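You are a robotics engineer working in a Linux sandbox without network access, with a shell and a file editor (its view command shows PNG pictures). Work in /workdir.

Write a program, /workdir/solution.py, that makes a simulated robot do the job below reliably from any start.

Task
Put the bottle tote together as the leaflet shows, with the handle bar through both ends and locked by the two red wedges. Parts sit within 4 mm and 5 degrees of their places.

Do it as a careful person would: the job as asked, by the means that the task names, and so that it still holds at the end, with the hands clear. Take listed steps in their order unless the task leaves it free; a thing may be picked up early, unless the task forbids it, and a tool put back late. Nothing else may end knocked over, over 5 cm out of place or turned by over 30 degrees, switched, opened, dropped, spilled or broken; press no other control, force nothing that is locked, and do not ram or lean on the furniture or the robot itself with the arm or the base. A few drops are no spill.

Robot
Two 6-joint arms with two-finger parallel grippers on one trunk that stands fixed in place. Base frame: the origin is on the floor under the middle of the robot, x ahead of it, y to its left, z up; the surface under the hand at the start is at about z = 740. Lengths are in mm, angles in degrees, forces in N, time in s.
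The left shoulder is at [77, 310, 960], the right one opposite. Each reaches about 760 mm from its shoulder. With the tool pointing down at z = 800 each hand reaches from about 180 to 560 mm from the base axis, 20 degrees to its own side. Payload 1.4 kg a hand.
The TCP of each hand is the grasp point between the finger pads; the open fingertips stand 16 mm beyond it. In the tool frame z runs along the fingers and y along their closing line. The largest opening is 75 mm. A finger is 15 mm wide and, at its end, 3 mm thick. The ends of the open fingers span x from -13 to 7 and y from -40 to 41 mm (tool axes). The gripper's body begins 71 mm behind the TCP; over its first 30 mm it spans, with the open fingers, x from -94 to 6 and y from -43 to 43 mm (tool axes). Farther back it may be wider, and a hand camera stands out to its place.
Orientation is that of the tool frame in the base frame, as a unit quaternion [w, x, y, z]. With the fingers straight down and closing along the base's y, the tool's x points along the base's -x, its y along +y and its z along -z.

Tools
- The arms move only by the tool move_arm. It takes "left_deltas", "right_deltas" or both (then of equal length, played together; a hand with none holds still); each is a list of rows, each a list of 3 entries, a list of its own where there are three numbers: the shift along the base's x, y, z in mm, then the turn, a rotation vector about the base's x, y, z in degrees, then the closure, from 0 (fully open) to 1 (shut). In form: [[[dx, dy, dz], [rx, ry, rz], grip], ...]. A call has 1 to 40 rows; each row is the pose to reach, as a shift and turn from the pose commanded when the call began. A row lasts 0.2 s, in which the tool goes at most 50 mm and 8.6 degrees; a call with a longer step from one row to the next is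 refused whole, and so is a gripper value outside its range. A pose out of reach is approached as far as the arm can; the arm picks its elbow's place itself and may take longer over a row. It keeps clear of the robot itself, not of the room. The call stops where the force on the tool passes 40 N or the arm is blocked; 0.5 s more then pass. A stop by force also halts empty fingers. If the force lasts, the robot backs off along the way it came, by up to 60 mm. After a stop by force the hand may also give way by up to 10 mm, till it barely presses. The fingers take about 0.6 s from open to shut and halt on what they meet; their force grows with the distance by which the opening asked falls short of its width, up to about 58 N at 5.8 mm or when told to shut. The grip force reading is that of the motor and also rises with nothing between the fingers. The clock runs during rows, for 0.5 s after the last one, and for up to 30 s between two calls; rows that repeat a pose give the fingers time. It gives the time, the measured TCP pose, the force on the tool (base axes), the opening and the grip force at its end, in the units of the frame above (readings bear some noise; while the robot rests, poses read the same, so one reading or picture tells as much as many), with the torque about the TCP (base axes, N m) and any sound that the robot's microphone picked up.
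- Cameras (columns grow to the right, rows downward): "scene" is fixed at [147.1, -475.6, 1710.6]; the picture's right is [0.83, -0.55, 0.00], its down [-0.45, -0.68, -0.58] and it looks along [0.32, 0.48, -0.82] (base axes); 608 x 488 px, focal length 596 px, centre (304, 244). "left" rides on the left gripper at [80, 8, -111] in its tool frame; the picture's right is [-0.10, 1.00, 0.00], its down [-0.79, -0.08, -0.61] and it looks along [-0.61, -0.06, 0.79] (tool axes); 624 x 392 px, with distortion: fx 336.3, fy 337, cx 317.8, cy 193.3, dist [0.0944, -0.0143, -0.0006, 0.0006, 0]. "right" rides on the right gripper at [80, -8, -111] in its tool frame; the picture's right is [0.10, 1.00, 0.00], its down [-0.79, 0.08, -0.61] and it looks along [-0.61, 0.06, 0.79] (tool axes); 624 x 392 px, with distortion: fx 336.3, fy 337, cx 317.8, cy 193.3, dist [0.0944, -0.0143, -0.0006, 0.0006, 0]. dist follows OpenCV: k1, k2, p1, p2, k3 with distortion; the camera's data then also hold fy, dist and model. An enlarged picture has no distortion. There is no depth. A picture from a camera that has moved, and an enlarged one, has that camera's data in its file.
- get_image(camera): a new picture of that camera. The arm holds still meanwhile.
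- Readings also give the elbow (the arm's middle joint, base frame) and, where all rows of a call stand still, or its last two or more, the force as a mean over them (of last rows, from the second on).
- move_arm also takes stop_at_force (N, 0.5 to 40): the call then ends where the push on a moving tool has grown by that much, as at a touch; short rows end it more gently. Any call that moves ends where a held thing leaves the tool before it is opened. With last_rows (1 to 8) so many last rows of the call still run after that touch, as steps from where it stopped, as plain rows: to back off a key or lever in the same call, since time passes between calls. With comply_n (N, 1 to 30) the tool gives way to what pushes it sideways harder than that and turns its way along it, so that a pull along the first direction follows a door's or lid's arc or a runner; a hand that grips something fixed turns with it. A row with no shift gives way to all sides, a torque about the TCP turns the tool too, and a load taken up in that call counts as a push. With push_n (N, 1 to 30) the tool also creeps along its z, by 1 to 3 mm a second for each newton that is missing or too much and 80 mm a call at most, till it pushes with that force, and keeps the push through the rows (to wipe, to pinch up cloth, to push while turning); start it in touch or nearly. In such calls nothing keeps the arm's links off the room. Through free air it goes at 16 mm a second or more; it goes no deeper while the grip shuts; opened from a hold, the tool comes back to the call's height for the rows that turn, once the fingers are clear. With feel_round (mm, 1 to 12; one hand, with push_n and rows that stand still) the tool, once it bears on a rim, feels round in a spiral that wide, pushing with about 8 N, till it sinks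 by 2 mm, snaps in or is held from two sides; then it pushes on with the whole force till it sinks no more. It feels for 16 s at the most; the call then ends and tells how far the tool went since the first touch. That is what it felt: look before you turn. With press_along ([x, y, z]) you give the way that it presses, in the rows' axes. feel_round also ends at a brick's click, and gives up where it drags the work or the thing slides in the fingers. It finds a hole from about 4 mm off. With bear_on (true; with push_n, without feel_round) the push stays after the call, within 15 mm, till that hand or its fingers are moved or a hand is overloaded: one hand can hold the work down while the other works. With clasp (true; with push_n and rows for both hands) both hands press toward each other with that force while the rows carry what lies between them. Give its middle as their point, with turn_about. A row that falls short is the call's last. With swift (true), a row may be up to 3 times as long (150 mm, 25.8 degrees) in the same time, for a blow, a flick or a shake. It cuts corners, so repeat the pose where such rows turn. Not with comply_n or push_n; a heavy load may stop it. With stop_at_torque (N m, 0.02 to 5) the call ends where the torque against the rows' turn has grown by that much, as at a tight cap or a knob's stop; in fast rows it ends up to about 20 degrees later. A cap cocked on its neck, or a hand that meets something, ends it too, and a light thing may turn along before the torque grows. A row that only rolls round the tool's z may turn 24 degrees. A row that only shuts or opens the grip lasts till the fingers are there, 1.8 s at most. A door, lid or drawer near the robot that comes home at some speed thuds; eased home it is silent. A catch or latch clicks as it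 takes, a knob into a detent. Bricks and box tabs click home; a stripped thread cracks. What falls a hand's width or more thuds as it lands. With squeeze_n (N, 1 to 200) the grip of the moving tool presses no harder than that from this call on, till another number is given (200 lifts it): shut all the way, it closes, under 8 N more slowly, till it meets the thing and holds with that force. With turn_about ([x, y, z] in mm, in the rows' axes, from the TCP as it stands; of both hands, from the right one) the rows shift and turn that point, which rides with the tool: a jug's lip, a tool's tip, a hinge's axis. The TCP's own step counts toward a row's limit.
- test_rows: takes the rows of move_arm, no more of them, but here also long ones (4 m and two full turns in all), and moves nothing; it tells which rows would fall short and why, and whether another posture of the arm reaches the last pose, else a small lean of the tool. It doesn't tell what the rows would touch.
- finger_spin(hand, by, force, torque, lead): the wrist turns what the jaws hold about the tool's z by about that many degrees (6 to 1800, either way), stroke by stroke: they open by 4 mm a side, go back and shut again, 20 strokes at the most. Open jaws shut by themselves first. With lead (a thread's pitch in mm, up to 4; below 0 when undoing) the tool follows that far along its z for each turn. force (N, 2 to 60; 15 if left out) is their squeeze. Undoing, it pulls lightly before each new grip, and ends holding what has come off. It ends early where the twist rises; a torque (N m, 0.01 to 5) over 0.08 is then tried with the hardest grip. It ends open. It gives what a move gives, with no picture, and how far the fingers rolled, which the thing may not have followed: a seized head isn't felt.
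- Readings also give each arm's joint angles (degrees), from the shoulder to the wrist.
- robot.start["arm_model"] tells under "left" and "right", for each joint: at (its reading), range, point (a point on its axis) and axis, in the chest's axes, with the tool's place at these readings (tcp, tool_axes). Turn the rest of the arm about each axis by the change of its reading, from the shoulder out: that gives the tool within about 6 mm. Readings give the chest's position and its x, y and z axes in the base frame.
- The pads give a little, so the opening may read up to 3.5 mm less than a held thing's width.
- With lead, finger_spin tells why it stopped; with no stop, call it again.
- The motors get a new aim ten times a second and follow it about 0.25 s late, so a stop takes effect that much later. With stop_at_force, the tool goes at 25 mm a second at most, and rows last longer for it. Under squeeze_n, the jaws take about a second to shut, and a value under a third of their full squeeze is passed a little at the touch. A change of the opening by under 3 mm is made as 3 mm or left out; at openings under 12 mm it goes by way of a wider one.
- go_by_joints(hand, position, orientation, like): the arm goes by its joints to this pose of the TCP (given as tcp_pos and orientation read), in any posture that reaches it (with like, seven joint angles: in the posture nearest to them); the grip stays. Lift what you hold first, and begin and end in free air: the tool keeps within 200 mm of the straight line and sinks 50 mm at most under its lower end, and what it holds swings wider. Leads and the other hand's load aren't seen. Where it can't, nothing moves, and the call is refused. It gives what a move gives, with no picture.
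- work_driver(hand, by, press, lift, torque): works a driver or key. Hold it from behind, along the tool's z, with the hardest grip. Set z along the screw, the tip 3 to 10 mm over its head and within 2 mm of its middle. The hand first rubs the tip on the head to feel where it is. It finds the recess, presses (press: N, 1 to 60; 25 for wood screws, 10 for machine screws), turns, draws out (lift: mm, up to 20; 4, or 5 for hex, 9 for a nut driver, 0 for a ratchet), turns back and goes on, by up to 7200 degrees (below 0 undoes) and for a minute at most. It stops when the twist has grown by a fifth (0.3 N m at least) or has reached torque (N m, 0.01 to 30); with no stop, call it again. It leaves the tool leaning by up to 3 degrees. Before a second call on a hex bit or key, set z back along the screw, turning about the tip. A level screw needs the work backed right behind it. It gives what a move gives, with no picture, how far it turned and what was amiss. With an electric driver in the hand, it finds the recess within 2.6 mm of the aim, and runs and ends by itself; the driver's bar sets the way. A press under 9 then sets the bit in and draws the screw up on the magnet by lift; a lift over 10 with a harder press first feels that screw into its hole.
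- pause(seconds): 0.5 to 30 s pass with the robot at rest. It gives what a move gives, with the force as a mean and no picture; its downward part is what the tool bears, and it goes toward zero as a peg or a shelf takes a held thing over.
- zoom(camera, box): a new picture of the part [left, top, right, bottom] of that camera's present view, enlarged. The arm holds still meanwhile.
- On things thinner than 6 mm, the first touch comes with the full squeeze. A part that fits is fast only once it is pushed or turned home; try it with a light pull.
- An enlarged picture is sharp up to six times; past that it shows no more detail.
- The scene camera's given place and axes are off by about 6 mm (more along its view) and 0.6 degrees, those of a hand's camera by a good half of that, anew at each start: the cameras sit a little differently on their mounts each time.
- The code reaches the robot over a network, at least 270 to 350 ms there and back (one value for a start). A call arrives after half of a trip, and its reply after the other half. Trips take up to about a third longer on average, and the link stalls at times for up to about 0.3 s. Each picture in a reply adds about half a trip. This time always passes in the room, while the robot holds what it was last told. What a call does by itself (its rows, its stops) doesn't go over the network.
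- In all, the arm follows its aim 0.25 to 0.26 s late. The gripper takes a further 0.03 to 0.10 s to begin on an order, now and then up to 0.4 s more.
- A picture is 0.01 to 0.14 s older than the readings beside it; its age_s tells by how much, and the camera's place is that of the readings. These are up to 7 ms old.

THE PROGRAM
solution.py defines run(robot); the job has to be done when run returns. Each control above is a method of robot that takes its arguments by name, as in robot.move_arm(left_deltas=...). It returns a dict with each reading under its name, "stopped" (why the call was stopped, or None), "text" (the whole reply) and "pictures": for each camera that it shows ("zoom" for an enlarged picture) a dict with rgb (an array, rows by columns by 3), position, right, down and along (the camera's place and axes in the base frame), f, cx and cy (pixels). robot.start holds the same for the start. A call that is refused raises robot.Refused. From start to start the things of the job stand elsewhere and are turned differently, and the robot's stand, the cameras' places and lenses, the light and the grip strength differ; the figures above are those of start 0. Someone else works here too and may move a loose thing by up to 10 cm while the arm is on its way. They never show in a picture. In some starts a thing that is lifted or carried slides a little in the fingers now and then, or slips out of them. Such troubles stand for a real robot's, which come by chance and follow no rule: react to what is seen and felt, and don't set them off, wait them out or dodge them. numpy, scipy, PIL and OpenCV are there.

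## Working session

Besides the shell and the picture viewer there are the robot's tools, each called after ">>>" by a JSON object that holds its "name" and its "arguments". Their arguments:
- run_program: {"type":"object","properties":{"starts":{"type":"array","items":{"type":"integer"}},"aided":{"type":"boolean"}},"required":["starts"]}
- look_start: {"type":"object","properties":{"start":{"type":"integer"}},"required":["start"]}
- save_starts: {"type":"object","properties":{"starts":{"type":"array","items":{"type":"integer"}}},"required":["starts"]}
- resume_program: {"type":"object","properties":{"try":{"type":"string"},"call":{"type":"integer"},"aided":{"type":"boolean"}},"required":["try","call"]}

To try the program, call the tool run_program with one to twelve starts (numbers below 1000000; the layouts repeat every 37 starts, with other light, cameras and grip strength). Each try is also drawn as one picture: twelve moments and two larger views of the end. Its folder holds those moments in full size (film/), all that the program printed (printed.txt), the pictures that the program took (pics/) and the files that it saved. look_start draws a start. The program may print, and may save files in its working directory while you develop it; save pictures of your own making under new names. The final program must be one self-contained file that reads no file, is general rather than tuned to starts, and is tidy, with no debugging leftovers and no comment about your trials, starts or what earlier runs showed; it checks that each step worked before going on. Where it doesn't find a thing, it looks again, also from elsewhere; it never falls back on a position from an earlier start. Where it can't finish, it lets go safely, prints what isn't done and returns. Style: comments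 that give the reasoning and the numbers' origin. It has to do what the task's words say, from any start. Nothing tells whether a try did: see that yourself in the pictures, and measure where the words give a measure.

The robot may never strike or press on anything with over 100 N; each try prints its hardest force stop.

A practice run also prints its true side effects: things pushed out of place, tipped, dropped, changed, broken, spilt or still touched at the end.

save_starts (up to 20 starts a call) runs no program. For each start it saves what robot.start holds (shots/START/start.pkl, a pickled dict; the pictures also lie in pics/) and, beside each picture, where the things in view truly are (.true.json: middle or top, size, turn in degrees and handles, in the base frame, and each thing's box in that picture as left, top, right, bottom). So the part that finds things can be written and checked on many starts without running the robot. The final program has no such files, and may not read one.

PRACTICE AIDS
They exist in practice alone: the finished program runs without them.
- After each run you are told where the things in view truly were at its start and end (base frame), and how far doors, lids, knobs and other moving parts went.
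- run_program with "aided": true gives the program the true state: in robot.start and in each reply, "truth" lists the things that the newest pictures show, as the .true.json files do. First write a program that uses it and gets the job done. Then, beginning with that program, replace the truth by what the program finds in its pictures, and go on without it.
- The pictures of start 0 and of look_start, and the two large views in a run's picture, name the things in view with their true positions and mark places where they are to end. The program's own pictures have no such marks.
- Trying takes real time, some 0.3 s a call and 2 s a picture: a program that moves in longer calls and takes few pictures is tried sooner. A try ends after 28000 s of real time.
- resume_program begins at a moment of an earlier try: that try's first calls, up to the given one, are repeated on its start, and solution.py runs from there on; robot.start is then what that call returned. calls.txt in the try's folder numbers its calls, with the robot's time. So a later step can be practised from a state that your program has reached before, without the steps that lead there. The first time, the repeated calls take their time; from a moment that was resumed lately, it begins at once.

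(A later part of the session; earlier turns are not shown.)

```bash
cd /workdir && cat src/40_arm.py src/45_jobs.py src/30_kin.py
```

```text
class Trouble(Exception):
    """A step didn't go as planned; the caller takes stock and tries again."""


class DeadEnd(Exception):
    """There is nothing left to try."""


class Arm(Frame):
    """One arm.  As a frame it is the true pose of the tool in the world.

    The readings are up to 6 degrees off.  Most of that is explained by constant errors, which a Kalman
    filter learns from the pictures of the hand's camera; the rest holds only near the last picture."""

    OFFSETS, SHOULDER, MOUNT, REST = slice(0, 6), slice(6, 9), slice(9, 15), slice(15, 21)
    SPREAD = np.r_[0.8, 0.6, 1, 3, 1.5, 3, 12, 6, 6, [3.5] * 3, [0.4] * 3, [1.6] * 3, [0.4] * 3]
    LEVERS = np.array([8, 8, 6, 4, 3.5, 3])  # about how many mm the hand and its load move per degree of a joint
    # Measured between aims and readings: a joint gives by so many degrees per N m of a load, and its friction
    # leaves it so many degrees behind.
    GIVE = np.array([0.8, 0.8, 0.9, 5.5, 5.5, 5.5])
    FRICTION = np.array([0.12, 0.34, 0.36, 0.36, 0.25, 0.25])

    def __init__(self, robot, side, stand):
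        super().__init__(pivot=(0, 0, -100))
        self.robot, self.side, self.stand = robot, side, stand
        self.errors, self.cover = np.zeros(21), np.diag(self.SPREAD ** 2)
        self.load, self.reading = None, None
        self.drag = np.zeros(6)  # from -1 to 1: the way that each joint last moved
        self.lag = np.zeros(6)   # by how much the joints fall short beyond what give and friction explain
        self._read(robot.start)
        self.aim, self.wanted, self.asked = self.reading, self.angles, self.opening
        picture = robot.start["pictures"][side]
        self.mount = inv(self.reading) @ placement(picture)
        self.camera = Camera(side, self.mount, self, picture)
        self.bodies = [Body(side, solid, parent=self) for solid in FINGERS + [PALM] + LIMBS]
        self.refresh()
        self.sighted = False  # whether its camera has been placed by a picture since the last long move

    def _read(self, reply):
        w, x, y, z = reply[self.side + "_orientation"]
        self.reading = pose(reply[self.side + "_tcp_pos"], Rotation.from_quat([x, y, z, w]).as_matrix())
        self.opening = reply[self.side + "_opening"]
        # The joint readings are given to a tenth of a degree only; the pose gives the angles more finely.
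        self.angles = angles_for(SHOULDERS[self.side], self.reading)
        if np.isnan(self.angles).any():
            swing, shoulder, _, elbow, pitch, yaw, roll = reply[self.side + "_joint angles"]
            self.angles = np.array([-swing, shoulder, elbow - 90, pitch, yaw - 90, -roll])

    @property
    def empty(self):
        """Whether the fingers have got to where they were told; any part holds them off by 4.5 mm or more."""
        return abs(self.opening - self.asked) < 3

    def refresh(self):
        self.T = self.links(self.angles)[-1]
        self.camera.local = moved(self.mount, self.errors[self.MOUNT])
        for body, (_, T) in zip(self.bodies, self.shape(self.angles, self.opening)):
            body.T = T

    def links(self, angles, errors=None):
        """True poses of the joints and the tool for angles as read."""
        errors = self.errors if errors is None else errors
        poses = [self.stand @ T for T in chain(SHOULDERS[self.side] + errors[self.SHOULDER], angles + errors[self.OFFSETS])]
        return poses[:-1] + [poses[-1] @ pose(*errors[self.REST].reshape(2, 3))]

    def angles_for(self, T):
        """The angles that would be read with the tool truly at T."""
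        T = inv(self.stand) @ T @ inv(pose(*self.errors[self.REST].reshape(2, 3)))
        return angles_for(SHOULDERS[self.side] + self.errors[self.SHOULDER], T) - self.errors[self.OFFSETS]

    def shape(self, angles, opening):
        poses = self.links(angles)
        return hand_at(poses[-1], opening) + list(zip(LIMBS, poses[1:4]))

    def _view_slopes(self):
        """How the camera moves, as a step of this frame, per unit of each error."""
        now, *nudged = [self.links(self.angles, errors)[-1] @ moved(self.mount, errors[self.MOUNT])
                        for errors in self.errors + 0.01 * np.eye(22, 21, -1)]
        return np.array([step_between(now, T, self.centre) for T in nudged]).T / 0.01

    def doubt(self):
        """The covariance of the camera's pose as the filter expects it, as a step of this frame."""
        slopes = self._view_slopes()
        return slopes @ self.cover @ slopes.T

    def learn(self, cover):
        """Take in that a fit has put the camera where it is now, with this covariance."""
        seen, load = self.camera.T, self.load and self.load.T
        self.refresh()
        slopes = self._view_slopes()
        prior = slopes @ self.cover @ slopes.T
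        gain = self.cover @ slopes.T @ inv(prior)
        self.cover = self.cover - gain @ (prior - cover) @ gain.T
        for _ in range(3):
            self.errors = self.errors + gain @ step_between(self.camera.T, seen, self.centre)
            self.refresh()
        if self.load:
            self.load.T = load
        self._forget(6)
        self.sighted = True

    def distrust(self, factor):
        """The pictures put the hand much farther off than the filter expects."""
        self.cover[self.REST, self.REST] += np.diag(factor * self.SPREAD[self.REST]) ** 2

    def _forget(self, travel):
        """What the model misses is alike over about 200 mm of travel."""
        keep = np.ones(21)
        keep[self.REST] = np.exp(-travel / 200)
        self.cover = self.cover * np.outer(keep, keep) + np.diag((1 - keep ** 2) * self.SPREAD ** 2)
        return keep

    def move(self, angles=(), opening=None, rest=0):
        """Run through the joint angles, one to a row, with the lag allowed for; then stay for rest rows."""
        self.asked = self.asked if opening is None else opening
        if np.isnan(angles).any():
            raise Trouble(f"the {self.side} arm can't reach there")
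        aims = [self.aim]
        for last, row in zip([self.angles, *angles], angles):
            self.drag += (np.sign(row - last) - self.drag) * (1 - np.exp(-np.abs(row - last) / 0.25))
            self.wanted = row
            aim = chain(SHOULDERS[self.side], row + self.sag(row) + self.FRICTION * self.drag + self.lag)[-1]
            step = step_between(aims[-1], aim)
            # A row may go 50 mm and 8.6 degrees.
            aims += between(aims[-1], aim, 1 + int(max(np.linalg.norm(step[:3]) / 45, np.linalg.norm(step[3:]) / 8)))
        aims = aims[1:] + [aims[-1]] * rest
        for batch in np.array_split(aims, 1 + (len(aims) - 1) // 40):
            steps = [step_between(self.aim, aim).round(3).tolist() for aim in batch]
            rows = [[step[:3], step[3:], float(np.clip(1 - self.asked / WIDE_OPEN, 0, 1))] for step in steps]
            try:
                reply = self.robot.move_arm(**{self.side + "_deltas": rows})
            except self.robot.Refused as refusal:
                raise Trouble(f"a move of the {self.side} arm was refused: {refusal}") from refusal
            before, self.aim = self.angles, batch[-1]
            self._read(reply)
            travel = np.linalg.norm((self.angles - before) * self.LEVERS)
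            self.errors = self.errors * self._forget(travel)
            self.sighted &= travel < 1
            self.refresh()
            if reply["stopped"] or "out of reach" in reply["text"]:
                # The command now stands about where the arm does.
                self.aim, self.lag = self.reading, np.zeros(6)
            if self.load and self.empty:
                self.load.lost = True
                self.let_go()
                raise Trouble("the part slipped out of the fingers")
            if reply["stopped"] or "out of reach" in reply["text"]:
                raise Trouble(f"the {self.side} arm was stopped: {reply['stopped'] or 'out of reach'}")

    def slide(self, poses, pace=6, rest=1):
        """Take the tool on straight lines through true poses, at pace mm a row."""
        path = [self.T]
        for T in poses:
            step = step_between(path[-1], T)
            path += between(path[-1], T, 1 + int(np.linalg.norm(step * (1, 1, 1, 2, 2, 2)) / pace))
        self.move(self.angles_for(np.array(path[1:])), rest=rest)

    def sag(self, angles):
        """How far the joints give under the load."""
        if not self.load:
            return 0
        poses = chain(np.zeros(3), angles)
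        middle = apply(poses[-1] @ self.load.local, self.load.solid.filling.mean(0))
        levers = [np.cross(middle - T[:3, 3], Z) @ T[:3, :3] @ axis for T, axis in zip(poses, JOINT_AXES)]
        return self.GIVE * levers * self.load.solid.weight / 1000

    def allow_for_lag(self, share=0.25):
        """After a move through free air: the next one will fall short in much the same way."""
        self.lag = np.clip(self.lag + share * (self.wanted - self.angles), -0.8, 0.8)

    @contextmanager
    def imagined_at(self, angles):
        real, self.angles = self.angles, angles
        self.refresh()
        yield
        self.angles = real
        self.refresh()

    def hold(self, part):
        self.load = part
        part.ride_on(self)

    def let_go(self):
        if self.load.parent is self:
            self.load.ride_on(None)
        self.load = None


# ---------------------------------------------------------------------------
# The leaflet: where each part goes and by which way it gets there.
# ---------------------------------------------------------------------------

def misplacement(part, T):
    """How far each of the part's corners is from where it would be at T."""
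    return apply(part.T, part.solid.corners) - apply(T, part.solid.corners)


class Way:
    """A part's last stretch to its seat, by the distance that is left.

    gates: distances at which a joint begins.  swerve: (distance, step) pairs that take the part aside on the
    way.  stop: the distance at which it is let go."""

    def __init__(self, seat, start, gates, heading=-Z, swerve=((0, np.zeros(6)),), pivot=(0, 0, 0), stop=0, cost=0):
        self.seat, self.start, self.gates, self.heading = seat, start, gates, heading
        self.swerve, self.pivot, self.stop, self.cost = swerve, apply(seat, pivot), stop, cost
        self.bottoms = heading[2] < 0  # only the bar, which goes in sideways, meets no stop

    def at(self, left):
        knots, steps = zip(*self.swerve)
        step = np.array([np.interp(left, knots, column) for column in np.transpose(steps)])
        return shifted(moved(self.seat, step, self.pivot), -self.heading * left)

    def holds(self, part):
        """Whether the part is in its joints on this way, or just before them."""
        return any(np.abs(misplacement(part, self.at(left))).max() < 25 + part.solid.size[2] / 12
                   for left in np.arange(0, self.gates[0] - 5, 10))

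    def stations(self, start, end, spacing):
        """Distances from start to end, both included, that miss no bend of the way."""
        even = np.linspace(start, end, 2 + int(abs(start - end) / spacing))
        knots = [knot for knot, _ in self.swerve if min(start, end) < knot < max(start, end)]
        return sorted([*even, *knots], reverse=bool(start > end))


class Job:
    """One part of the leaflet.  joints: (the mate's solid, a point of the joint, the axes in which it binds)."""

    def __init__(self, name, solid, seat, ways, joints):
        self.name, self.solid, self.joints = name, solid, joints
        # Every part is the same when turned half round about its upright.
        self.seats = [seat, seat @ pose(turn=180 * Z)]
        self.ways = [way for seat in self.seats for way in ways(seat)]
        self.part, self.failed = None, []  # the part that is in place; the grasps with which a step has failed

    def holds(self, part):
        return any(way.holds(part) for way in self.ways)


def tilt(lean, yaw=0):
    """The step that leans a part towards the robot and turns it about the upright."""
    return np.r_[0, 0, 0, turn_of(pose(turn=-lean * Y) @ pose(turn=yaw * Z))]


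def end_job(side):
    # The tenon is 8 mm deep.
    return Job("end", END, pose((0, 94 * side, 10)), lambda seat: [Way(seat, 32, [8])],
               [(FLOOR, (x, 94 * side, 18), (X, Y)) for x in (-55, 55)])


def long_divider_job():
    # Between the ends it has 1 mm to spare, so it comes in askew and is squared just above its groove.  The hand
    # stands upright between the ends; where the arm is too short for that, the divider leans towards the robot
    # by as much as the play allows at the depth where it is let go.
    def way(seat, lean, yaw, **terms):
        askew = tilt(1.5 * lean + 4, yaw)
        return Way(seat, 84, [8], **terms, swerve=[(8, tilt(lean)), (14, tilt(lean + 1)), (22, askew), (34, askew),
                                                   (84, askew - np.r_[100 * X, 0, 0, 0])])

    def ways(seat):
        return [way(seat, lean, yaw, stop=stop, cost=cost) for yaw in (-40, 40)
                for lean, stop, cost in ((0, 0, 0), (3, 0, 0.5), (6, 1, 2.5), (9, 3, 6), (12, 4, 11))]

    return Job("long divider", LONG, pose((0, 0, 10), ALONG_Y), ways,
               [joint for y in (-88, 88) for joint in ((FLOOR, (0, y, 18), (X,)), (END, (0, y, 50), (Y,)))])


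def short_divider_job():
    # Its notch meets the long divider's top edge first, and the long divider's notch 34 mm further down.
    return Job("short divider", SHORT, pose((0, 0, 18)), lambda seat: [Way(seat, 88, [68, 34])],
               [(LONG, (0, 0, 75), (X, Y))])


def rail_job(side):
    # Its notches meet the ends 40 mm above the seat, the ends' notches 20 mm above it.  Where the arm is too
    # short to hold it upright it may lean as much as the 1.5 mm of play allow at the depth where it is let go.
    def ways(seat):
        return [Way(seat, 60, [40, 20], swerve=[(0, tilt(lean))], pivot=(0, 0, 30), stop=stop, cost=cost)
                for lean, stop, cost in ((0, 0, 0), (2.5, 0, 1), (5, 9, 3), (8, 12, 6))]

    return Job("rail", RAIL, pose((68 * side, 0, 58), ALONG_Y), ways,
               [(END, (68 * side, y, 92), (X, Y)) for y in (-94, 94)])


def bar_job():
    # Its nose meets the first window 228 mm before the seat and the second 40 mm before it.  It is carried
    # 0.7 mm above the sills: higher up it would lift the ends.
    return Job("handle bar", BAR, pose((0, 0, 160), ALONG_Y),
               lambda seat: [Way(seat, 245, [226, 38], side * Y, [(0, tilt(lean) + np.r_[0.7 * Z, 0, 0, 0])],
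                                 pivot=(0, 0, 11), cost=lean) for side in (1, -1) for lean in (0, 2)],
               [(END, (0, y, 171), (X, Y)) for y in (-94, 94)])


def wedge_job(side):
    # It keeps 4 mm off the end till its tongue is below the end's top.
    return Job("wedge", WEDGE, pose((0, 106.75 * side, 152)),
               lambda seat: [Way(seat, 62, [30], swerve=[(36, np.zeros(6)), (42, np.r_[4 * side * Y, 0, 0, 0])])],
               [(BAR, (0, 106.75 * side, 182), (X, Y))])


def leaflet():
    """The steps in the leaflet's order; of a pair, the one that is harder to get at comes first."""
    return [end_job(-1), end_job(1), long_divider_job(), short_divider_job(), rail_job(1), rail_job(-1),
            bar_job(), wedge_job(-1), wedge_job(1)]


# ---------------------------------------------------------------------------
# The arm: a turning base, three parallel pitch joints, a wrist yaw and a roll.
# Link lengths and ranges are those of robot.start["arm_model"]; the angles are
# counted so that one set of formulas serves both arms.
# ---------------------------------------------------------------------------

UPPER_ARM, FOREARM, WRIST_LINK = np.array([0, 0, 264.0]), np.array([245.0, 0, 60]), np.array([74.0, 0, 0])
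TOOL_ON_WRIST = pose((166.3, 0, -44), (0, 90, 0))
# The elbow's limit is set 14 degrees short of the straight arm, which leaves 4 mm of reach for corrections.
LIMITS = np.array([(-148, 148), (-88, 118), (-62, 85), (-88, 88), (-88, 88), (-118, 118)], float)
JOINT_AXES = np.array([Z, Y, Y, Y, Z, X])
LINKS = np.array([(0, 0, 0), (20, 0, 0), UPPER_ARM, FOREARM, WRIST_LINK, (0, 0, 0)])


def chain(base, angles):
    """Poses of the six joints and of the tool."""
    turns = Rotation.from_rotvec(JOINT_AXES * np.reshape(angles, (6, 1)), degrees=True).as_matrix()
    poses = [pose(base)]
    for link, turn in zip(LINKS, turns):
        poses.append(poses[-1] @ pose(link, turn))
    return poses[1:] + [poses[-1] @ TOOL_ON_WRIST]


def angles_for(base, T):
    """Elbow-up joint angles for tool poses (any leading shape); NaN where the arm is too short."""
    wrist = T @ inv(TOOL_ON_WRIST)
    x, y, z = np.moveaxis(wrist[..., :3, 3] - base, -1, 0)
    swing = np.arctan2(y, x)
    c, s = np.cos(swing)[..., None], np.sin(swing)[..., None]
    out, side = c * wrist[..., 0, :3] + s * wrist[..., 1, :3], c * wrist[..., 1, :3] - s * wrist[..., 0, :3]
    pitch = np.arctan2(-wrist[..., 2, 0], out[..., 0])
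    pitch = np.where(pitch < -np.pi / 2, pitch + 2 * np.pi, pitch)
    r, h = np.hypot(x, y) - LINKS[1, 0] - WRIST_LINK[0] * np.cos(pitch), z + WRIST_LINK[0] * np.sin(pitch)
    a, b = UPPER_ARM[2], np.linalg.norm(FOREARM)
    with np.errstate(invalid="ignore"):
        bend = np.arccos((r * r + h * h - a * a - b * b) / (2 * a * b))
    shoulder = np.arctan2(r, h) - np.arctan2(b * np.sin(bend), a + b * np.cos(bend))
    elbow = bend - np.arctan2(FOREARM[0], FOREARM[2])
    return np.degrees(np.stack([swing, shoulder, elbow, pitch - shoulder - elbow,
                                np.arcsin(np.clip(side[..., 0], -1, 1)), np.arctan2(-side[..., 2], side[..., 1])], -1))


def leeway(angles):
    """Degrees to the nearest joint limit; very negative out of reach."""
    return np.nan_to_num(np.minimum(angles - LIMITS[:, 0], LIMITS[:, 1] - angles), nan=-99).min(-1)


def finger(side):
    """A finger with its inner face at y = 0, from its sections (z, back edge, thickness)."""
    sections = [box((back, 6.5), (0, side * thick), (z,))
                for z, back, thick in ((16, -4.5, 3), (-12, -28, 6.5), (-46, -63, 19), (-53, -94, 22), (-62, -94, 22))]
    return Solid([np.vstack(pair) for pair in zip(sections, sections[1:])], "robot", outlined=False)


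# The robot's shape, measured in enlarged pictures: the fingers closely, the rest a little too large.
FINGERS = [finger(1), finger(-1)]
PALM = Solid([box((-95, 8), (-43, 43), (-86, -62)), box((-95, -15), (-29, 29), (-112, -86)),
              box((-73, -15), (-29, 29), (-192, -112)), box((-15, 72), (-12, 12), (-128, -114)),
              box((70, 105), (-22, 22), (-137, -101))], "robot", outlined=False)
LIMBS = [Solid([piece], "robot", outlined=False) for piece in (
    box((-35, 35), (-42, 42), (130, 300)),
    np.vstack([box((-38, 38), (-45, 45), (-35, 92)), box((210, 278), (-40, 40), (28, 92))]),
    np.vstack([box((-32, 32), (-40, 40), (-32, 32)), box((42, 106), (-32, 32), (-32, 82))]))]
TRUNK = Solid([box((-90, 155), (-445, 445), (600, 900)), box((-95, -20), (-35, 35), (900, 1380)),
               box((-95, 90), (-70, 70), (1380, 1700))]
              + both(box((15, 115), (255, 345), (900, 1000)), flip=(1, -1, 1)), "robot", outlined=False)
SHOULDERS = {"left": np.array([60, 300, 960.0]), "right": np.array([60, -300, 960.0])}
WIDE_OPEN = 75.0


def hand_at(T, opening):
    return [(solid, shifted(T, side * T[:3, 1] * opening / 2)) for solid, side in zip(FINGERS, (1, -1))] + [(PALM, T)]
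```

```bash
cd /workdir && cat src/20_vision.py src/25_search.py
```

```text
# ---------------------------------------------------------------------------
# Seeing.  The edges of the modelled bodies are projected into the pictures and
# the poses of cameras and parts are adjusted till they lie on the real edges.
# ---------------------------------------------------------------------------

# Hue of each material as (log red/green, log blue/green), which shading and shadows
# hardly change, and how far it strays.
HUES = {"cherry": (0.69, -0.51, 0.23), "walnut": (0.34, -0.26, 0.17), "pine": (0.26, -0.47, 0.17),
        "red": (1.1, -0.43, 0.3), "oak": (0.39, -0.51, 0.17), "board": (0.03, -0.06, 0.17),
        "table": (-0.2, -0.29, 0.15), "robot": (0.03, -0.07, 0.17), None: (0.15, -0.2, 0.65)}


def hue(rgb):
    # The offset keeps the grain of dark pixels from turning into colour; the square undoes the cameras'
    # flattening of bright tones.
    logs = np.log(rgb + 8.0) + 0.65 * (rgb / 255) ** 2
    return logs[..., (0, 2)] - logs[..., 1:2]


def looks_of(bodies, which):
    return np.array([HUES[body.solid.material] for body in bodies] + [HUES[None]])[which]


class Camera(Frame):
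    def __init__(self, name, T, parent=None, picture=None):
        super().__init__(T, parent)
        self.name, self.tint = name, np.zeros(2)
        self.whole = picture and View(self, picture)

    def window(self, points):
        """The box of the picture's shape that takes in the points; None if their middle is out of sight."""
        view = self.whole
        pixels, depth = view.project(points)
        if depth.min() < 20 or not view.shows(pixels.mean(0), 10):
            return None
        low, high = np.clip(view.raw(pixels).min(0), 0, view.size), np.clip(view.raw(pixels).max(0), 0, view.size)
        half = view.size / 2 * np.clip(((high - low) / view.size).max(), 1 / 6, 1)  # sharp up to six times
        middle = np.clip((low + high) / 2, half, view.size - half)
        return [int(edge) for edge in np.r_[middle - half, middle + half]]


class View:
    """One picture of a camera.  Pixels are those of an ideal pinhole; the lens is undone on reading."""

    def __init__(self, camera, picture, screens=()):
        self.picture = picture
        self.screens = list(screens)  # the robot's own bodies, which may be in the way
        self.camera, self.f, self.fy = camera, picture["f"], picture.get("fy", picture["f"])
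        self.middle = np.array([picture["cx"], picture["cy"]])
        self.lens = picture.get("dist")
        self.rgb = cv2.GaussianBlur(picture["rgb"].astype(np.float32), (0, 0), 0.7)
        self.size = np.array(self.rgb.shape[1::-1])

    def frozen(self):
        """A copy that stays true when the robot moves on."""
        view = copy.copy(self)
        view.camera = Camera(self.camera.name, self.camera.T)
        view.camera.tint = self.camera.tint
        view.screens = [Body(body.name, body.solid, body.T) for body in self.screens]
        return view

    def project(self, points):
        seen = apply(inv(self.camera.T), points)
        return self.middle + self.f * seen[..., :2] / np.maximum(seen[..., 2:], 1e-6), seen[..., 2]

    def rays(self, pixels):
        """Directions of the pixels, scaled to a depth of one."""
        flat = (np.reshape(pixels, (-1, 2)) - self.middle) / self.f
        return np.c_[flat, np.ones(len(flat))] @ self.camera.T[:3, :3].T

    def raw(self, pixels):
        """Where the pixels lie in the picture as taken (OpenCV's lens model)."""
        if self.lens is None:
            return pixels
        x, y = np.moveaxis(np.clip((pixels - self.middle) / self.f, -1.3, 1.3), -1, 0)
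        k1, k2, p1, p2, k3 = self.lens[:5]
        r2 = x * x + y * y
        swell = 1 + r2 * (k1 + r2 * (k2 + r2 * k3))
        return self.middle + np.stack([self.f * (x * swell + 2 * p1 * x * y + p2 * (r2 + 2 * x * x)),
                                       self.fy * (y * swell + 2 * p2 * x * y + p1 * (r2 + 2 * y * y))], -1)

    def shows(self, pixels, border=4):
        raw = self.raw(pixels)
        return ((raw > border) & (raw < self.size - border)).all(-1)

    def colours(self, pixels):
        grid = (self.raw(pixels).reshape(len(pixels), -1, 2) - 0.5).astype(np.float32)
        return cv2.remap(self.rgb, grid, None, cv2.INTER_LINEAR,
                         borderMode=cv2.BORDER_REPLICATE).reshape(*pixels.shape[:-1], 3)


class Marks:
    """Short stretches of the bodies' edges that a view should show, and the edges found near them."""

    LENGTH = 22  # px: long enough to average out grain, short enough to stand a few degrees of turn
    KEPT = 6     # candidate edges per stretch
    EASING = 0.58  # mm: the radius to which the parts' edges are rounded, as measured in enlarged pictures

    def __init__(self, view, bodies, wanted):
        self.view, self.bodies = view, bodies + view.screens
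        bodies = self.bodies
        chosen = [body.solid.edges[:None if body in wanted else 0] for body in bodies]
        ends, edge = self._cut(np.concatenate([apply(body.T, edges) for body, edges in zip(bodies, chosen)]))
        owner = np.repeat(np.arange(len(bodies)), list(map(len, chosen)))[edge]
        mitre = np.concatenate([body.solid.mitres[:len(edges)] @ body.T[:3, :3].T for body, edges in zip(bodies, chosen)])[edge]
        pixels, depth = view.project(ends)
        span = pixels[:, 1] - pixels[:, 0]
        across = unit(span[:, ::-1] * (-1, 1))
        # Rays on both sides of a stretch, near both of its ends, tell whether it shows and between what.
        probes = (pixels.mean(1)[:, None, None] + np.array([-0.35, 0.35])[:, None, None] * span[:, None, None]
                  + np.array([-1.2, 1.2])[:, None] * across[:, None, None])
        reach, which, normal = cast(view.camera.T[:3, 3], view.rays(probes), bodies)
        reach, which, normal = reach.reshape(-1, 2, 2), which.reshape(-1, 2, 2), normal.reshape(-1, 2, 2, 3)
        own_depth = depth @ np.array([[0.85, 0.15], [0.15, 0.85]])
        slack = (1 + 5 * own_depth / view.f)[..., None]
        gap = reach - own_depth[..., None]
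        shown = ((gap > -slack).all((1, 2)) & ((gap < slack) & (which == owner[:, None, None])).any(2).all(1)
                 & (which[:, 0] == which[:, 1]).all(1))
        # Between like faces of one material there is next to nothing to see.
        looks = looks_of(bodies, which[:, 0])
        alike = (looks[:, 0] == looks[:, 1]).all(1)
        shown &= ~(alike & ((normal[:, 0, 0] * normal[:, 0, 1]).sum(1) > 0.9))
        self.owner, self.point, self.looks = owner[shown], ends.mean(1)[shown], looks[shown]
        self.pixel, self.span, self.across = pixels.mean(1)[shown], span[shown], across[shown]
        self.depth, self.alike = depth.mean(1)[shown], alike[shown]
        # push: px across the stretch per mm of its shift in the world.
        flat = (self.pixel - view.middle) / view.f
        self.push = np.c_[self.across, -(self.across * flat).sum(1)] @ view.camera.T[:3, :3].T * (view.f / self.depth)[:, None]
        self.scale = np.linalg.norm(self.push, axis=1)
        # A rounded edge shows where the line of sight grazes it or, between two visible faces, at its middle.
        mitre = mitre[shown]
        out = (mitre * unit(self.push)).sum(1)
        seen = np.where(np.abs(out) > 1, np.sign(out), (unit(mitre) * unit(self.push)).sum(1))
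        self.pixel += self.across * (self.EASING * (seen - out) * self.scale)[:, None]

    def _cut(self, edges):
        pixels, depth = self.view.project(edges)
        length = np.linalg.norm(edges[:, 1] - edges[:, 0], axis=1)
        apparent = np.where(depth.min(1) > 30, np.linalg.norm(pixels[:, 1] - pixels[:, 0], axis=1), 1e4)
        count = np.clip(np.round(apparent / self.LENGTH), 1, np.maximum(length // 3, 1)).astype(int)
        edge = np.repeat(np.arange(len(edges)), count)
        start = np.arange(len(edge)) - np.repeat(np.cumsum(count) - count, count)
        share = (start[:, None] + np.array([0.06, 0.94])) / count[edge, None]
        ends = edges[edge, :1] + share[..., None] * (edges[edge, 1:] - edges[edge, :1])
        pixels, depth = self.view.project(ends)
        kept = self.view.shows(pixels).all(1) & (depth > 30).all(1) & (np.linalg.norm(pixels[:, 1] - pixels[:, 0], axis=1) > 4)
        return ends[kept], edge[kept]

    def slopes(self, frames):
        """How far each stretch moves across itself (px) per mm and degree of each frame's step."""
        columns = []
        for frame in frames:
            carried = np.array([body.rides_on(frame) for body in self.bodies], float)[self.owner]
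            sign = (carried - self.view.camera.rides_on(frame))[:, None]
            columns += [sign * self.push, sign * np.radians(np.cross(self.point - frame.centre, self.push))]
        return np.hstack(columns)

    def search(self, radii):
        """Find the colour steps within so many px of each stretch, and rate them by contrast and hue."""
        offsets = np.arange(-radii.max() - 4, radii.max() + 5.0)
        pixels = (self.pixel[:, None, None] + offsets[:, None, None] * self.across[:, None, None]
                  + np.linspace(-0.45, 0.45, 9)[:, None] * self.span[:, None, None])
        profile = self.view.colours(pixels).mean(2)
        step = np.linalg.norm(profile[:, 2:] - profile[:, :-2], axis=2)
        before, here, after = step[:, 2:-4], step[:, 3:-3], step[:, 4:-2]
        sides = np.stack([profile[:, :-8] + profile[:, 1:-7] + profile[:, 2:-6],
                          profile[:, 6:-2] + profile[:, 7:-1] + profile[:, 8:]], 2) / 3
        contrast = here / (profile[:, 4:-4].mean(2) + 25)
        hues = hue(sides) - self.view.camera.tint
        astray = (np.linalg.norm(hues - self.looks[:, None, :, :2], axis=3) / self.looks[:, None, :, 2]) ** 2
        merit = contrast ** 2 / (contrast ** 2 + 0.12 ** 2) / (1 + astray ** 2 / 2).prod(2)
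        merit *= (here > before) & (here >= after) & self.view.shows(pixels[:, 4:-4, 4], 3)
        merit *= np.abs(offsets[4:-4]) <= radii[:, None]
        place = offsets[4:-4] + np.clip((before - after) / (2 * (before - 2 * here + after) - 1e-9), -0.5, 0.5)
        best = np.argsort(-merit, axis=1)[:, :self.KEPT]
        self.sides = np.take_along_axis(sides, best[..., None, None], 1)
        return np.take_along_axis(place, best, 1), np.take_along_axis(merit, best, 1)


def agree(slopes, places, merits, spread, noise, tries):
    """The step of the frames on which most stretches agree, by trial of many guided guesses.

    A guess takes a few stretches one after another, draws for each one of the edges that are still
    possible, and narrows its own uncertainty by it (a Kalman update)."""
    count = len(spread)
    mean, cover = np.zeros((tries, count)), np.tile(spread, (tries, 1, 1))
    chance = merits.max(1) ** 2 / (merits.sum(1) + 0.3) + 1e-6
    each = np.arange(tries)
    for _ in range(2 * count + 4):
        # Of a handful of stretches, the one that is still least foreseeable tells the most.
        offer = RANDOM.choice(len(slopes), (tries, 3), p=chance / chance.sum())
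        doubt = ((slopes[offer] @ cover) * slopes[offer]).sum(2) / noise[offer] ** 2
        pick = offer[each, doubt.argmax(1)]
        row = slopes[pick]
        gain = (cover @ row[..., None])[..., 0]
        variance = (gain * row).sum(1) + noise[pick] ** 2
        miss = places[pick] - (row * mean).sum(1)[:, None]
        odds = np.c_[merits[pick] * np.exp(-miss ** 2 / (2 * variance[:, None])), np.full(tries, 0.04)]
        drawn = (odds.cumsum(1) < RANDOM.random((tries, 1)) * odds.sum(1, keepdims=True)).sum(1)
        taken = (drawn < miss.shape[1]) / variance
        mean += gain * (taken * miss[each, np.minimum(drawn, miss.shape[1] - 1)])[:, None]
        cover -= gain[:, :, None] * gain[:, None] * taken[:, None, None]
    mean[0] = 0

    def score(steps):
        miss = (places - (steps @ slopes.T)[..., None]) / noise[:, None]
        fit = (merits * np.maximum(1 - miss ** 2 / 4, 0)).max(2)
        return np.log1p(fit / 0.25).sum(1) - (steps @ inv(spread) * steps).sum(1)

    leaders = mean[np.argsort(-score(mean))[:8]]
    leaders = np.array([settle(slopes, places, merits, spread, noise, s, np.zeros(count))[0] for s in leaders])
    return leaders[score(leaders).argmax()]


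def settle(slopes, places, merits, spread, noise, step, expected):
    """Robust least squares on the nearest good edge of each stretch, starting from step."""
    stiffness = inv(spread)
    each = np.arange(len(slopes))
    for _ in range(6):
        miss = (places - (slopes @ step)[:, None]) / noise[:, None]
        trust = merits / (merits + 0.15) * np.maximum(1 - miss ** 2 / 9, 0) ** 2
        best = trust.argmax(1)
        # Neighbouring stretches err together, so each counts as a third of a measurement.
        weighted = slopes.T * trust[each, best] / (3 * noise ** 2)
        cover = inv(weighted @ slopes + stiffness)
        step = cover @ (weighted @ places[each, best] + stiffness @ expected)
    return step, cover, trust[each, best], best


def doubt(mm, degrees):
    """Covariance of a pose that is good to so many mm and degrees (one number or one per axis)."""
    return np.diag(np.r_[np.broadcast_to(mm, 3), np.broadcast_to(degrees, 3)].astype(float) ** 2)


def doubt_about(T, cover, pivot):
    """A covariance that is given in the axes of T and about its origin, for steps about pivot instead."""
    R = T[:3, :3]
    carry = np.block([[R, np.radians(np.cross(R.T, pivot - T[:3, 3])).T], [np.zeros((3, 3)), R]])
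    return carry @ cover @ carry.T


def placement(picture):
    """The camera's pose in the robot's frame, as the picture's data give it."""
    axes = np.array([picture["right"], picture["down"], picture["along"]]).T
    return pose(picture["position"], Rotation.from_matrix(axes).as_matrix())


class Fit:
    """Adjusts the free frames ({frame: covariance}) till the wanted bodies' edges match the views."""

    def __init__(self, views, bodies, free, wanted=None, search=True, expected=None):
        self.frames = list(free)
        self.spread = block_diag(*free.values())
        self.views, self.bodies, self.wanted = views, bodies, bodies if wanted is None else wanted
        self.start = [(expected or {}).get(frame, frame.local) for frame in self.frames]
        self.cover, self.marks, self.trust = self.spread, [], []
        for coarse in ([True] if search else []) + [False, False]:
            self._improve(coarse)

    def _improve(self, coarse):
        self.marks = [m for m in (Marks(view, self.bodies, self.wanted) for view in self.views) if len(m.owner)]
        if not self.marks:
            return
        slopes, places, merits, noise = [], [], [], []
        for marks in self.marks:
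            slopes.append(marks.slopes(self.frames))
            wander = np.sqrt(((slopes[-1] @ self.spread) * slopes[-1]).sum(1))
            radii = np.clip(3 * wander * coarse + 3, 5, 110).round()
            place, merit = marks.search(radii)
            places.append(place)
            merits.append(merit)
            # Edges are found to half a pixel; the parts' eased corners blur them by a fifth of a mm.
            noise.append(np.hypot(1 + np.median(radii) / 100 if coarse else 0.5, 0.2 * marks.scale))
        slopes, places, merits, noise = (np.concatenate(a) for a in (slopes, places, merits, noise))
        step, expected = np.zeros(len(self.spread)), []
        for frame, start in zip(self.frames, self.start):
            expected.append(step_between(frame.T, frame.T @ inv(frame.local) @ start, frame.centre))
        if coarse:
            step = agree(slopes, places, merits, self.spread, noise, 300)
        else:
            step, self.cover, trust, best = settle(slopes, places, merits, self.spread, noise, step,
                                                   np.concatenate(expected))
            cuts = np.cumsum([len(m.owner) for m in self.marks])[:-1]
            self.trust, self.best = np.split(trust, cuts), np.split(best, cuts)
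        after = [inv(f.T @ inv(f.local)) @ moved(f.T, s, f.centre) for f, s in zip(self.frames, step.reshape(-1, 6))]
        for frame, local in zip(self.frames, after):
            frame.local = local

    def sought(self, bodies=None):
        """How many stretches of these bodies the views should show."""
        return sum(bodies is None or marks.bodies[i] in bodies for marks in self.marks for i in marks.owner)

    def support(self, bodies=None, camera=None):
        """How many stretches of these bodies were found where they belong, and their share of all."""
        found = [t[[bodies is None or m.bodies[i] in bodies for i in m.owner]] > 0.3
                 for m, t in zip(self.marks, self.trust) if camera in (None, m.view.camera)]
        found = np.concatenate(found + [np.zeros(0, bool)])
        return int(found.sum()), found.sum() / max(len(found), 1)

    def weakest(self, body):
        """The step of 1 mm for which the least share of the body's telling stretches was found, and that share.

        A rail that is misplaced along its length still matches with all its long edges; this shows it up."""
        arms = apply(body.T, body.solid.skin) - body.centre
        motions = np.concatenate([np.c_[np.tile(axis, (len(arms), 1)), np.radians(np.cross(arms, axis))] for axis in np.eye(3)])
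        metric = motions.T @ motions / len(arms)
        sought, found = metric.copy(), metric.copy()  # what no stretch tells of gets the benefit of the doubt
        for marks, trust in zip(self.marks, self.trust):
            own = np.array([marks.bodies[i] is body for i in marks.owner])
            slopes = (marks.slopes([body]) / marks.scale[:, None] * np.where(marks.alike, 0.5, 1)[:, None])[own]
            sought += slopes.T @ slopes
            found += slopes.T * (trust[own] > 0.3) @ slopes
        shares, steps = eigh(found, sought)
        return steps[:, 0] / np.sqrt(steps[:, 0] @ metric @ steps[:, 0]), shares[0]

    def learn_tints(self):
        """Each camera has a colour cast of its own; the faces beside the edges that were found give it."""
        for marks, trust, best in zip(self.marks, self.trust, self.best):
            sides = marks.sides[np.arange(len(best)), best]
            known = (trust > 0.3)[:, None] & (marks.looks[..., 2] < 0.25) & (sides.mean(2) > 50)
            if known.sum() > 60:
                camera = marks.view.camera
                camera.tint = (camera.tint + np.median((hue(sides) - marks.looks[..., :2])[known], axis=0)) / 2

    def doubt_of(self, frame):
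        at = 6 * self.frames.index(frame)
        return self.cover[at:at + 6, at:at + 6]


def seek(part, spread, views, bodies, loose=None, thorough=False):
    """Fit a part, while the loose frames ({frame: covariance}) give way.  As long as its edges don't bear the
    result out, search on: more widely, along the direction that is least borne out, with the part turned over,
    and swung round in the fingers."""
    loose = loose or {}
    starts, believed = {frame: frame.local for frame in [*loose, part]}, part.T

    def attempt(T, spread):
        for frame, local in starts.items():
            frame.local = local
        part.T = T
        fit = Fit(views, bodies, {**loose, part: spread}, None if loose else [part])
        # An edge that is missed tells as much against a pose as one that is found tells for it.
        fit.score = 2 * fit.support([part])[0] - fit.sought([part]) - np.linalg.norm(step_between(believed, part.T)) ** 0.5
        fit.poses, fit.pose = {frame: frame.local for frame in starts}, part.T
        fit.weak_way, weakest = fit.weakest(part)
        fit.doubtful = weakest < 0.6 or fit.support([part])[1] < 0.8
        return fit

    best = attempt(believed, spread)
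    pads = (part.parent or part).T @ pose(6 * Z)  # about which a held part can swing
    for stage in ["wider", "lengthwise", "weak way", "over"] + ["swung"] * bool(part.parent and thorough):
        if best.doubtful or thorough and stage == "lengthwise":
            T, middle, near = best.pose, apply(best.pose, part.pivot), doubt(2.5, 1.5)
            # A rail's end and notch look alike when it is off by 14 or 28 mm.
            shifts = np.outer((7, 14, 21, 28, 38), (1, -1)).ravel()
            trials = {"wider": [(believed, factor * spread) for factor in (6, 6, 20, 20)],
                      "lengthwise": [(shifted(T, mm * T[:3, 0]), near) for mm in shifts],
                      "weak way": [(moved(T, mm * best.weak_way, middle), near) for mm in shifts[:6]],
                      "over": [(moved(T, np.r_[0, 0, 0, 180 * T[:3, 0]], middle), near)],
                      "swung": ((moved(believed, np.r_[0, 0, 0, angle * pads[:3, 1]], pads[:3, 3]), 3 * spread)
                                for angle in range(-90, 91, 15))}
            rival = max((attempt(*trial) for trial in trials[stage]), key=lambda fit: fit.score)
            best = rival if rival.score > best.score + 2 else best
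    for frame, local in best.poses.items():
        frame.local = local
    return best
# ---------------------------------------------------------------------------
# Searching by colour, for what may be too far from its expected place for the
# edges to lock on: the board at the start, and parts that lie about.
# ---------------------------------------------------------------------------

UPRIGHTS = Rotation.create_group("O").as_matrix()  # the 24 ways of putting a box down


def hue_misfit(view, colours, looks):
    return (np.linalg.norm(hue(colours) - view.camera.tint - looks[..., :2], axis=-1) / looks[..., 2]) ** 2


def likely_stands(view, bodies, height):
    """Poses of the robot in the world at which the view's colours match the bodies as seen from above.

    The view's camera is still in the robot's frame; height is that of the board."""
    above = np.array([0, 0, 3000.0])
    rays = box(np.arange(-160, 250, 22), np.arange(-470, 480, 22), (0,)) - above
    reach, which, _ = cast(above, rays, bodies)
    points = above + reach[:, None] * rays
    looks = looks_of(bodies, which)
    places = box(np.arange(300, 700, 10), np.arange(-250, 260, 10), (height,))
    found = []
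    for yaw in range(-24, 25, 3):
        pixels, _ = view.project(apply(pose(turn=Z * yaw), points) + places[:, None])
        score = (np.exp(-hue_misfit(view, view.colours(pixels), looks)) * view.shows(pixels)).sum(1)
        found.append((score.max(), yaw, places[score.argmax()]))
    return [inv(pose(place, Z * yaw)) for _, yaw, place in sorted(found, reverse=True)[:3]]


class Stains:
    """Where a view shows a material that the known bodies don't account for."""

    GRID = 3  # px

    def __init__(self, view, bodies, material):
        self.view, bodies = view, bodies + view.screens
        self.pixels = np.stack(np.meshgrid(*(np.arange(0, n, self.GRID) + 1.5 for n in view.size)), -1)
        depth, which, _ = cast(view.camera.T[:3, 3], view.rays(self.pixels), bodies)
        self.depth = depth.reshape(self.pixels.shape[:2])
        looks = looks_of(bodies, which.reshape(self.depth.shape))
        colours = view.colours(self.pixels)
        sought = hue_misfit(view, colours, np.array(HUES[material]))
        # From 1 for the sought colour where another was expected, to -1 for any other colour.
        self.worth = np.clip(np.minimum(hue_misfit(view, colours, looks), 2.5) + 0.15 - 1.5 * sought, -1, 1)
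        self.worth *= view.shows(self.pixels) & np.isfinite(self.depth) & (looks[..., 2] < 0.5)

    def at(self, points):
        pixels, depth = self.view.project(points)
        column, row = np.moveaxis(np.clip(pixels / self.GRID, 0, np.subtract(self.depth.shape[::-1], 1)).astype(int), -1, 0)
        return self.worth[row, column] * (depth > 30) * (depth < self.depth[row, column] + 6)

    def draw(self, count):
        """Points that could be what stains the view, at up to 100 mm before the known surfaces."""
        chance = cv2.erode(np.maximum(self.worth, 0), np.ones((2, 2))).ravel() ** 2 + 1e-9
        drawn = RANDOM.choice(len(chance), count, p=chance / chance.sum())
        depth = np.minimum(self.depth.ravel()[drawn], 3000) - 100 * RANDOM.random(count) ** 2
        return self.view.camera.T[:3, 3] + depth[:, None] * self.view.rays(self.pixels.reshape(-1, 2)[drawn])


def likely_poses(solid, views, bodies):
    """Poses at which the solid fills the stains of all the views, by breeding from the best of many guesses."""
    stains = [Stains(view, bodies, solid.material) for view in views]
    inside = solid.filling[:120] - solid.centre
    surfaces = [body for body in bodies if body.solid in (TABLE, BOARD, FLOOR)]

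    def ranked(turns, centres):
        points = inside @ turns.transpose(0, 2, 1) + centres[:, None]
        sunk = sum(body.solid.distance(apply(inv(body.T), points[:, :30])) < -2 for body in surfaces)
        score = sum(stain.at(points).mean(1) for stain in stains) - len(stains) * (sunk + (points[:, :30, 2] < -40)).mean(1)
        order = np.argsort(-score)
        return turns[order], centres[order], score[order]

    centres = np.vstack([stain.draw(6000 // len(stains)) for stain in stains])
    count = len(centres)
    turns = (Rotation.from_rotvec(Z * RANDOM.uniform(0, 7, (count, 1))).as_matrix() @ UPRIGHTS[RANDOM.integers(24, size=count)])
    centres -= (turns @ inside[RANDOM.integers(len(inside), size=count), :, None])[..., 0]
    turns, centres, score = ranked(turns, centres)
    for kept in (400, 300, 200, 150, 100, 80, 60, 60, 60, 60, 60, 60):
        parents = RANDOM.integers(kept, size=2000)
        vigour = 10 ** RANDOM.uniform(-1.2, 0, (2000, 1))
        # A part looks much the same when it is turned over, so a share of the offspring is.
        flips = UPRIGHTS[RANDOM.integers(24, size=2000)]
        flips[RANDOM.random(2000) > 0.3] = np.eye(3)
        nudges = Rotation.from_rotvec(vigour * RANDOM.normal(size=(2000, 3)) * (10, 10, 20), degrees=True).as_matrix()
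        turns, centres, score = ranked(
            np.concatenate([turns[:kept], nudges @ turns[parents] @ flips]),
            np.concatenate([centres[:kept], centres[parents] + vigour * RANDOM.normal(size=(2000, 3)) * (18, 18, 8)]))
    best = pose(centres[0], turns[0])
    # Colour tells little about how a slim part is rolled, or which way up it is.
    rolled = [best @ pose(turn=roll * X) @ pose(-solid.centre) for roll in (0, 180, 30, 210, -30, 150, 90, 270, 60, 240, -60, 120)]
    return rolled if score[0] > 0.1 else []
```

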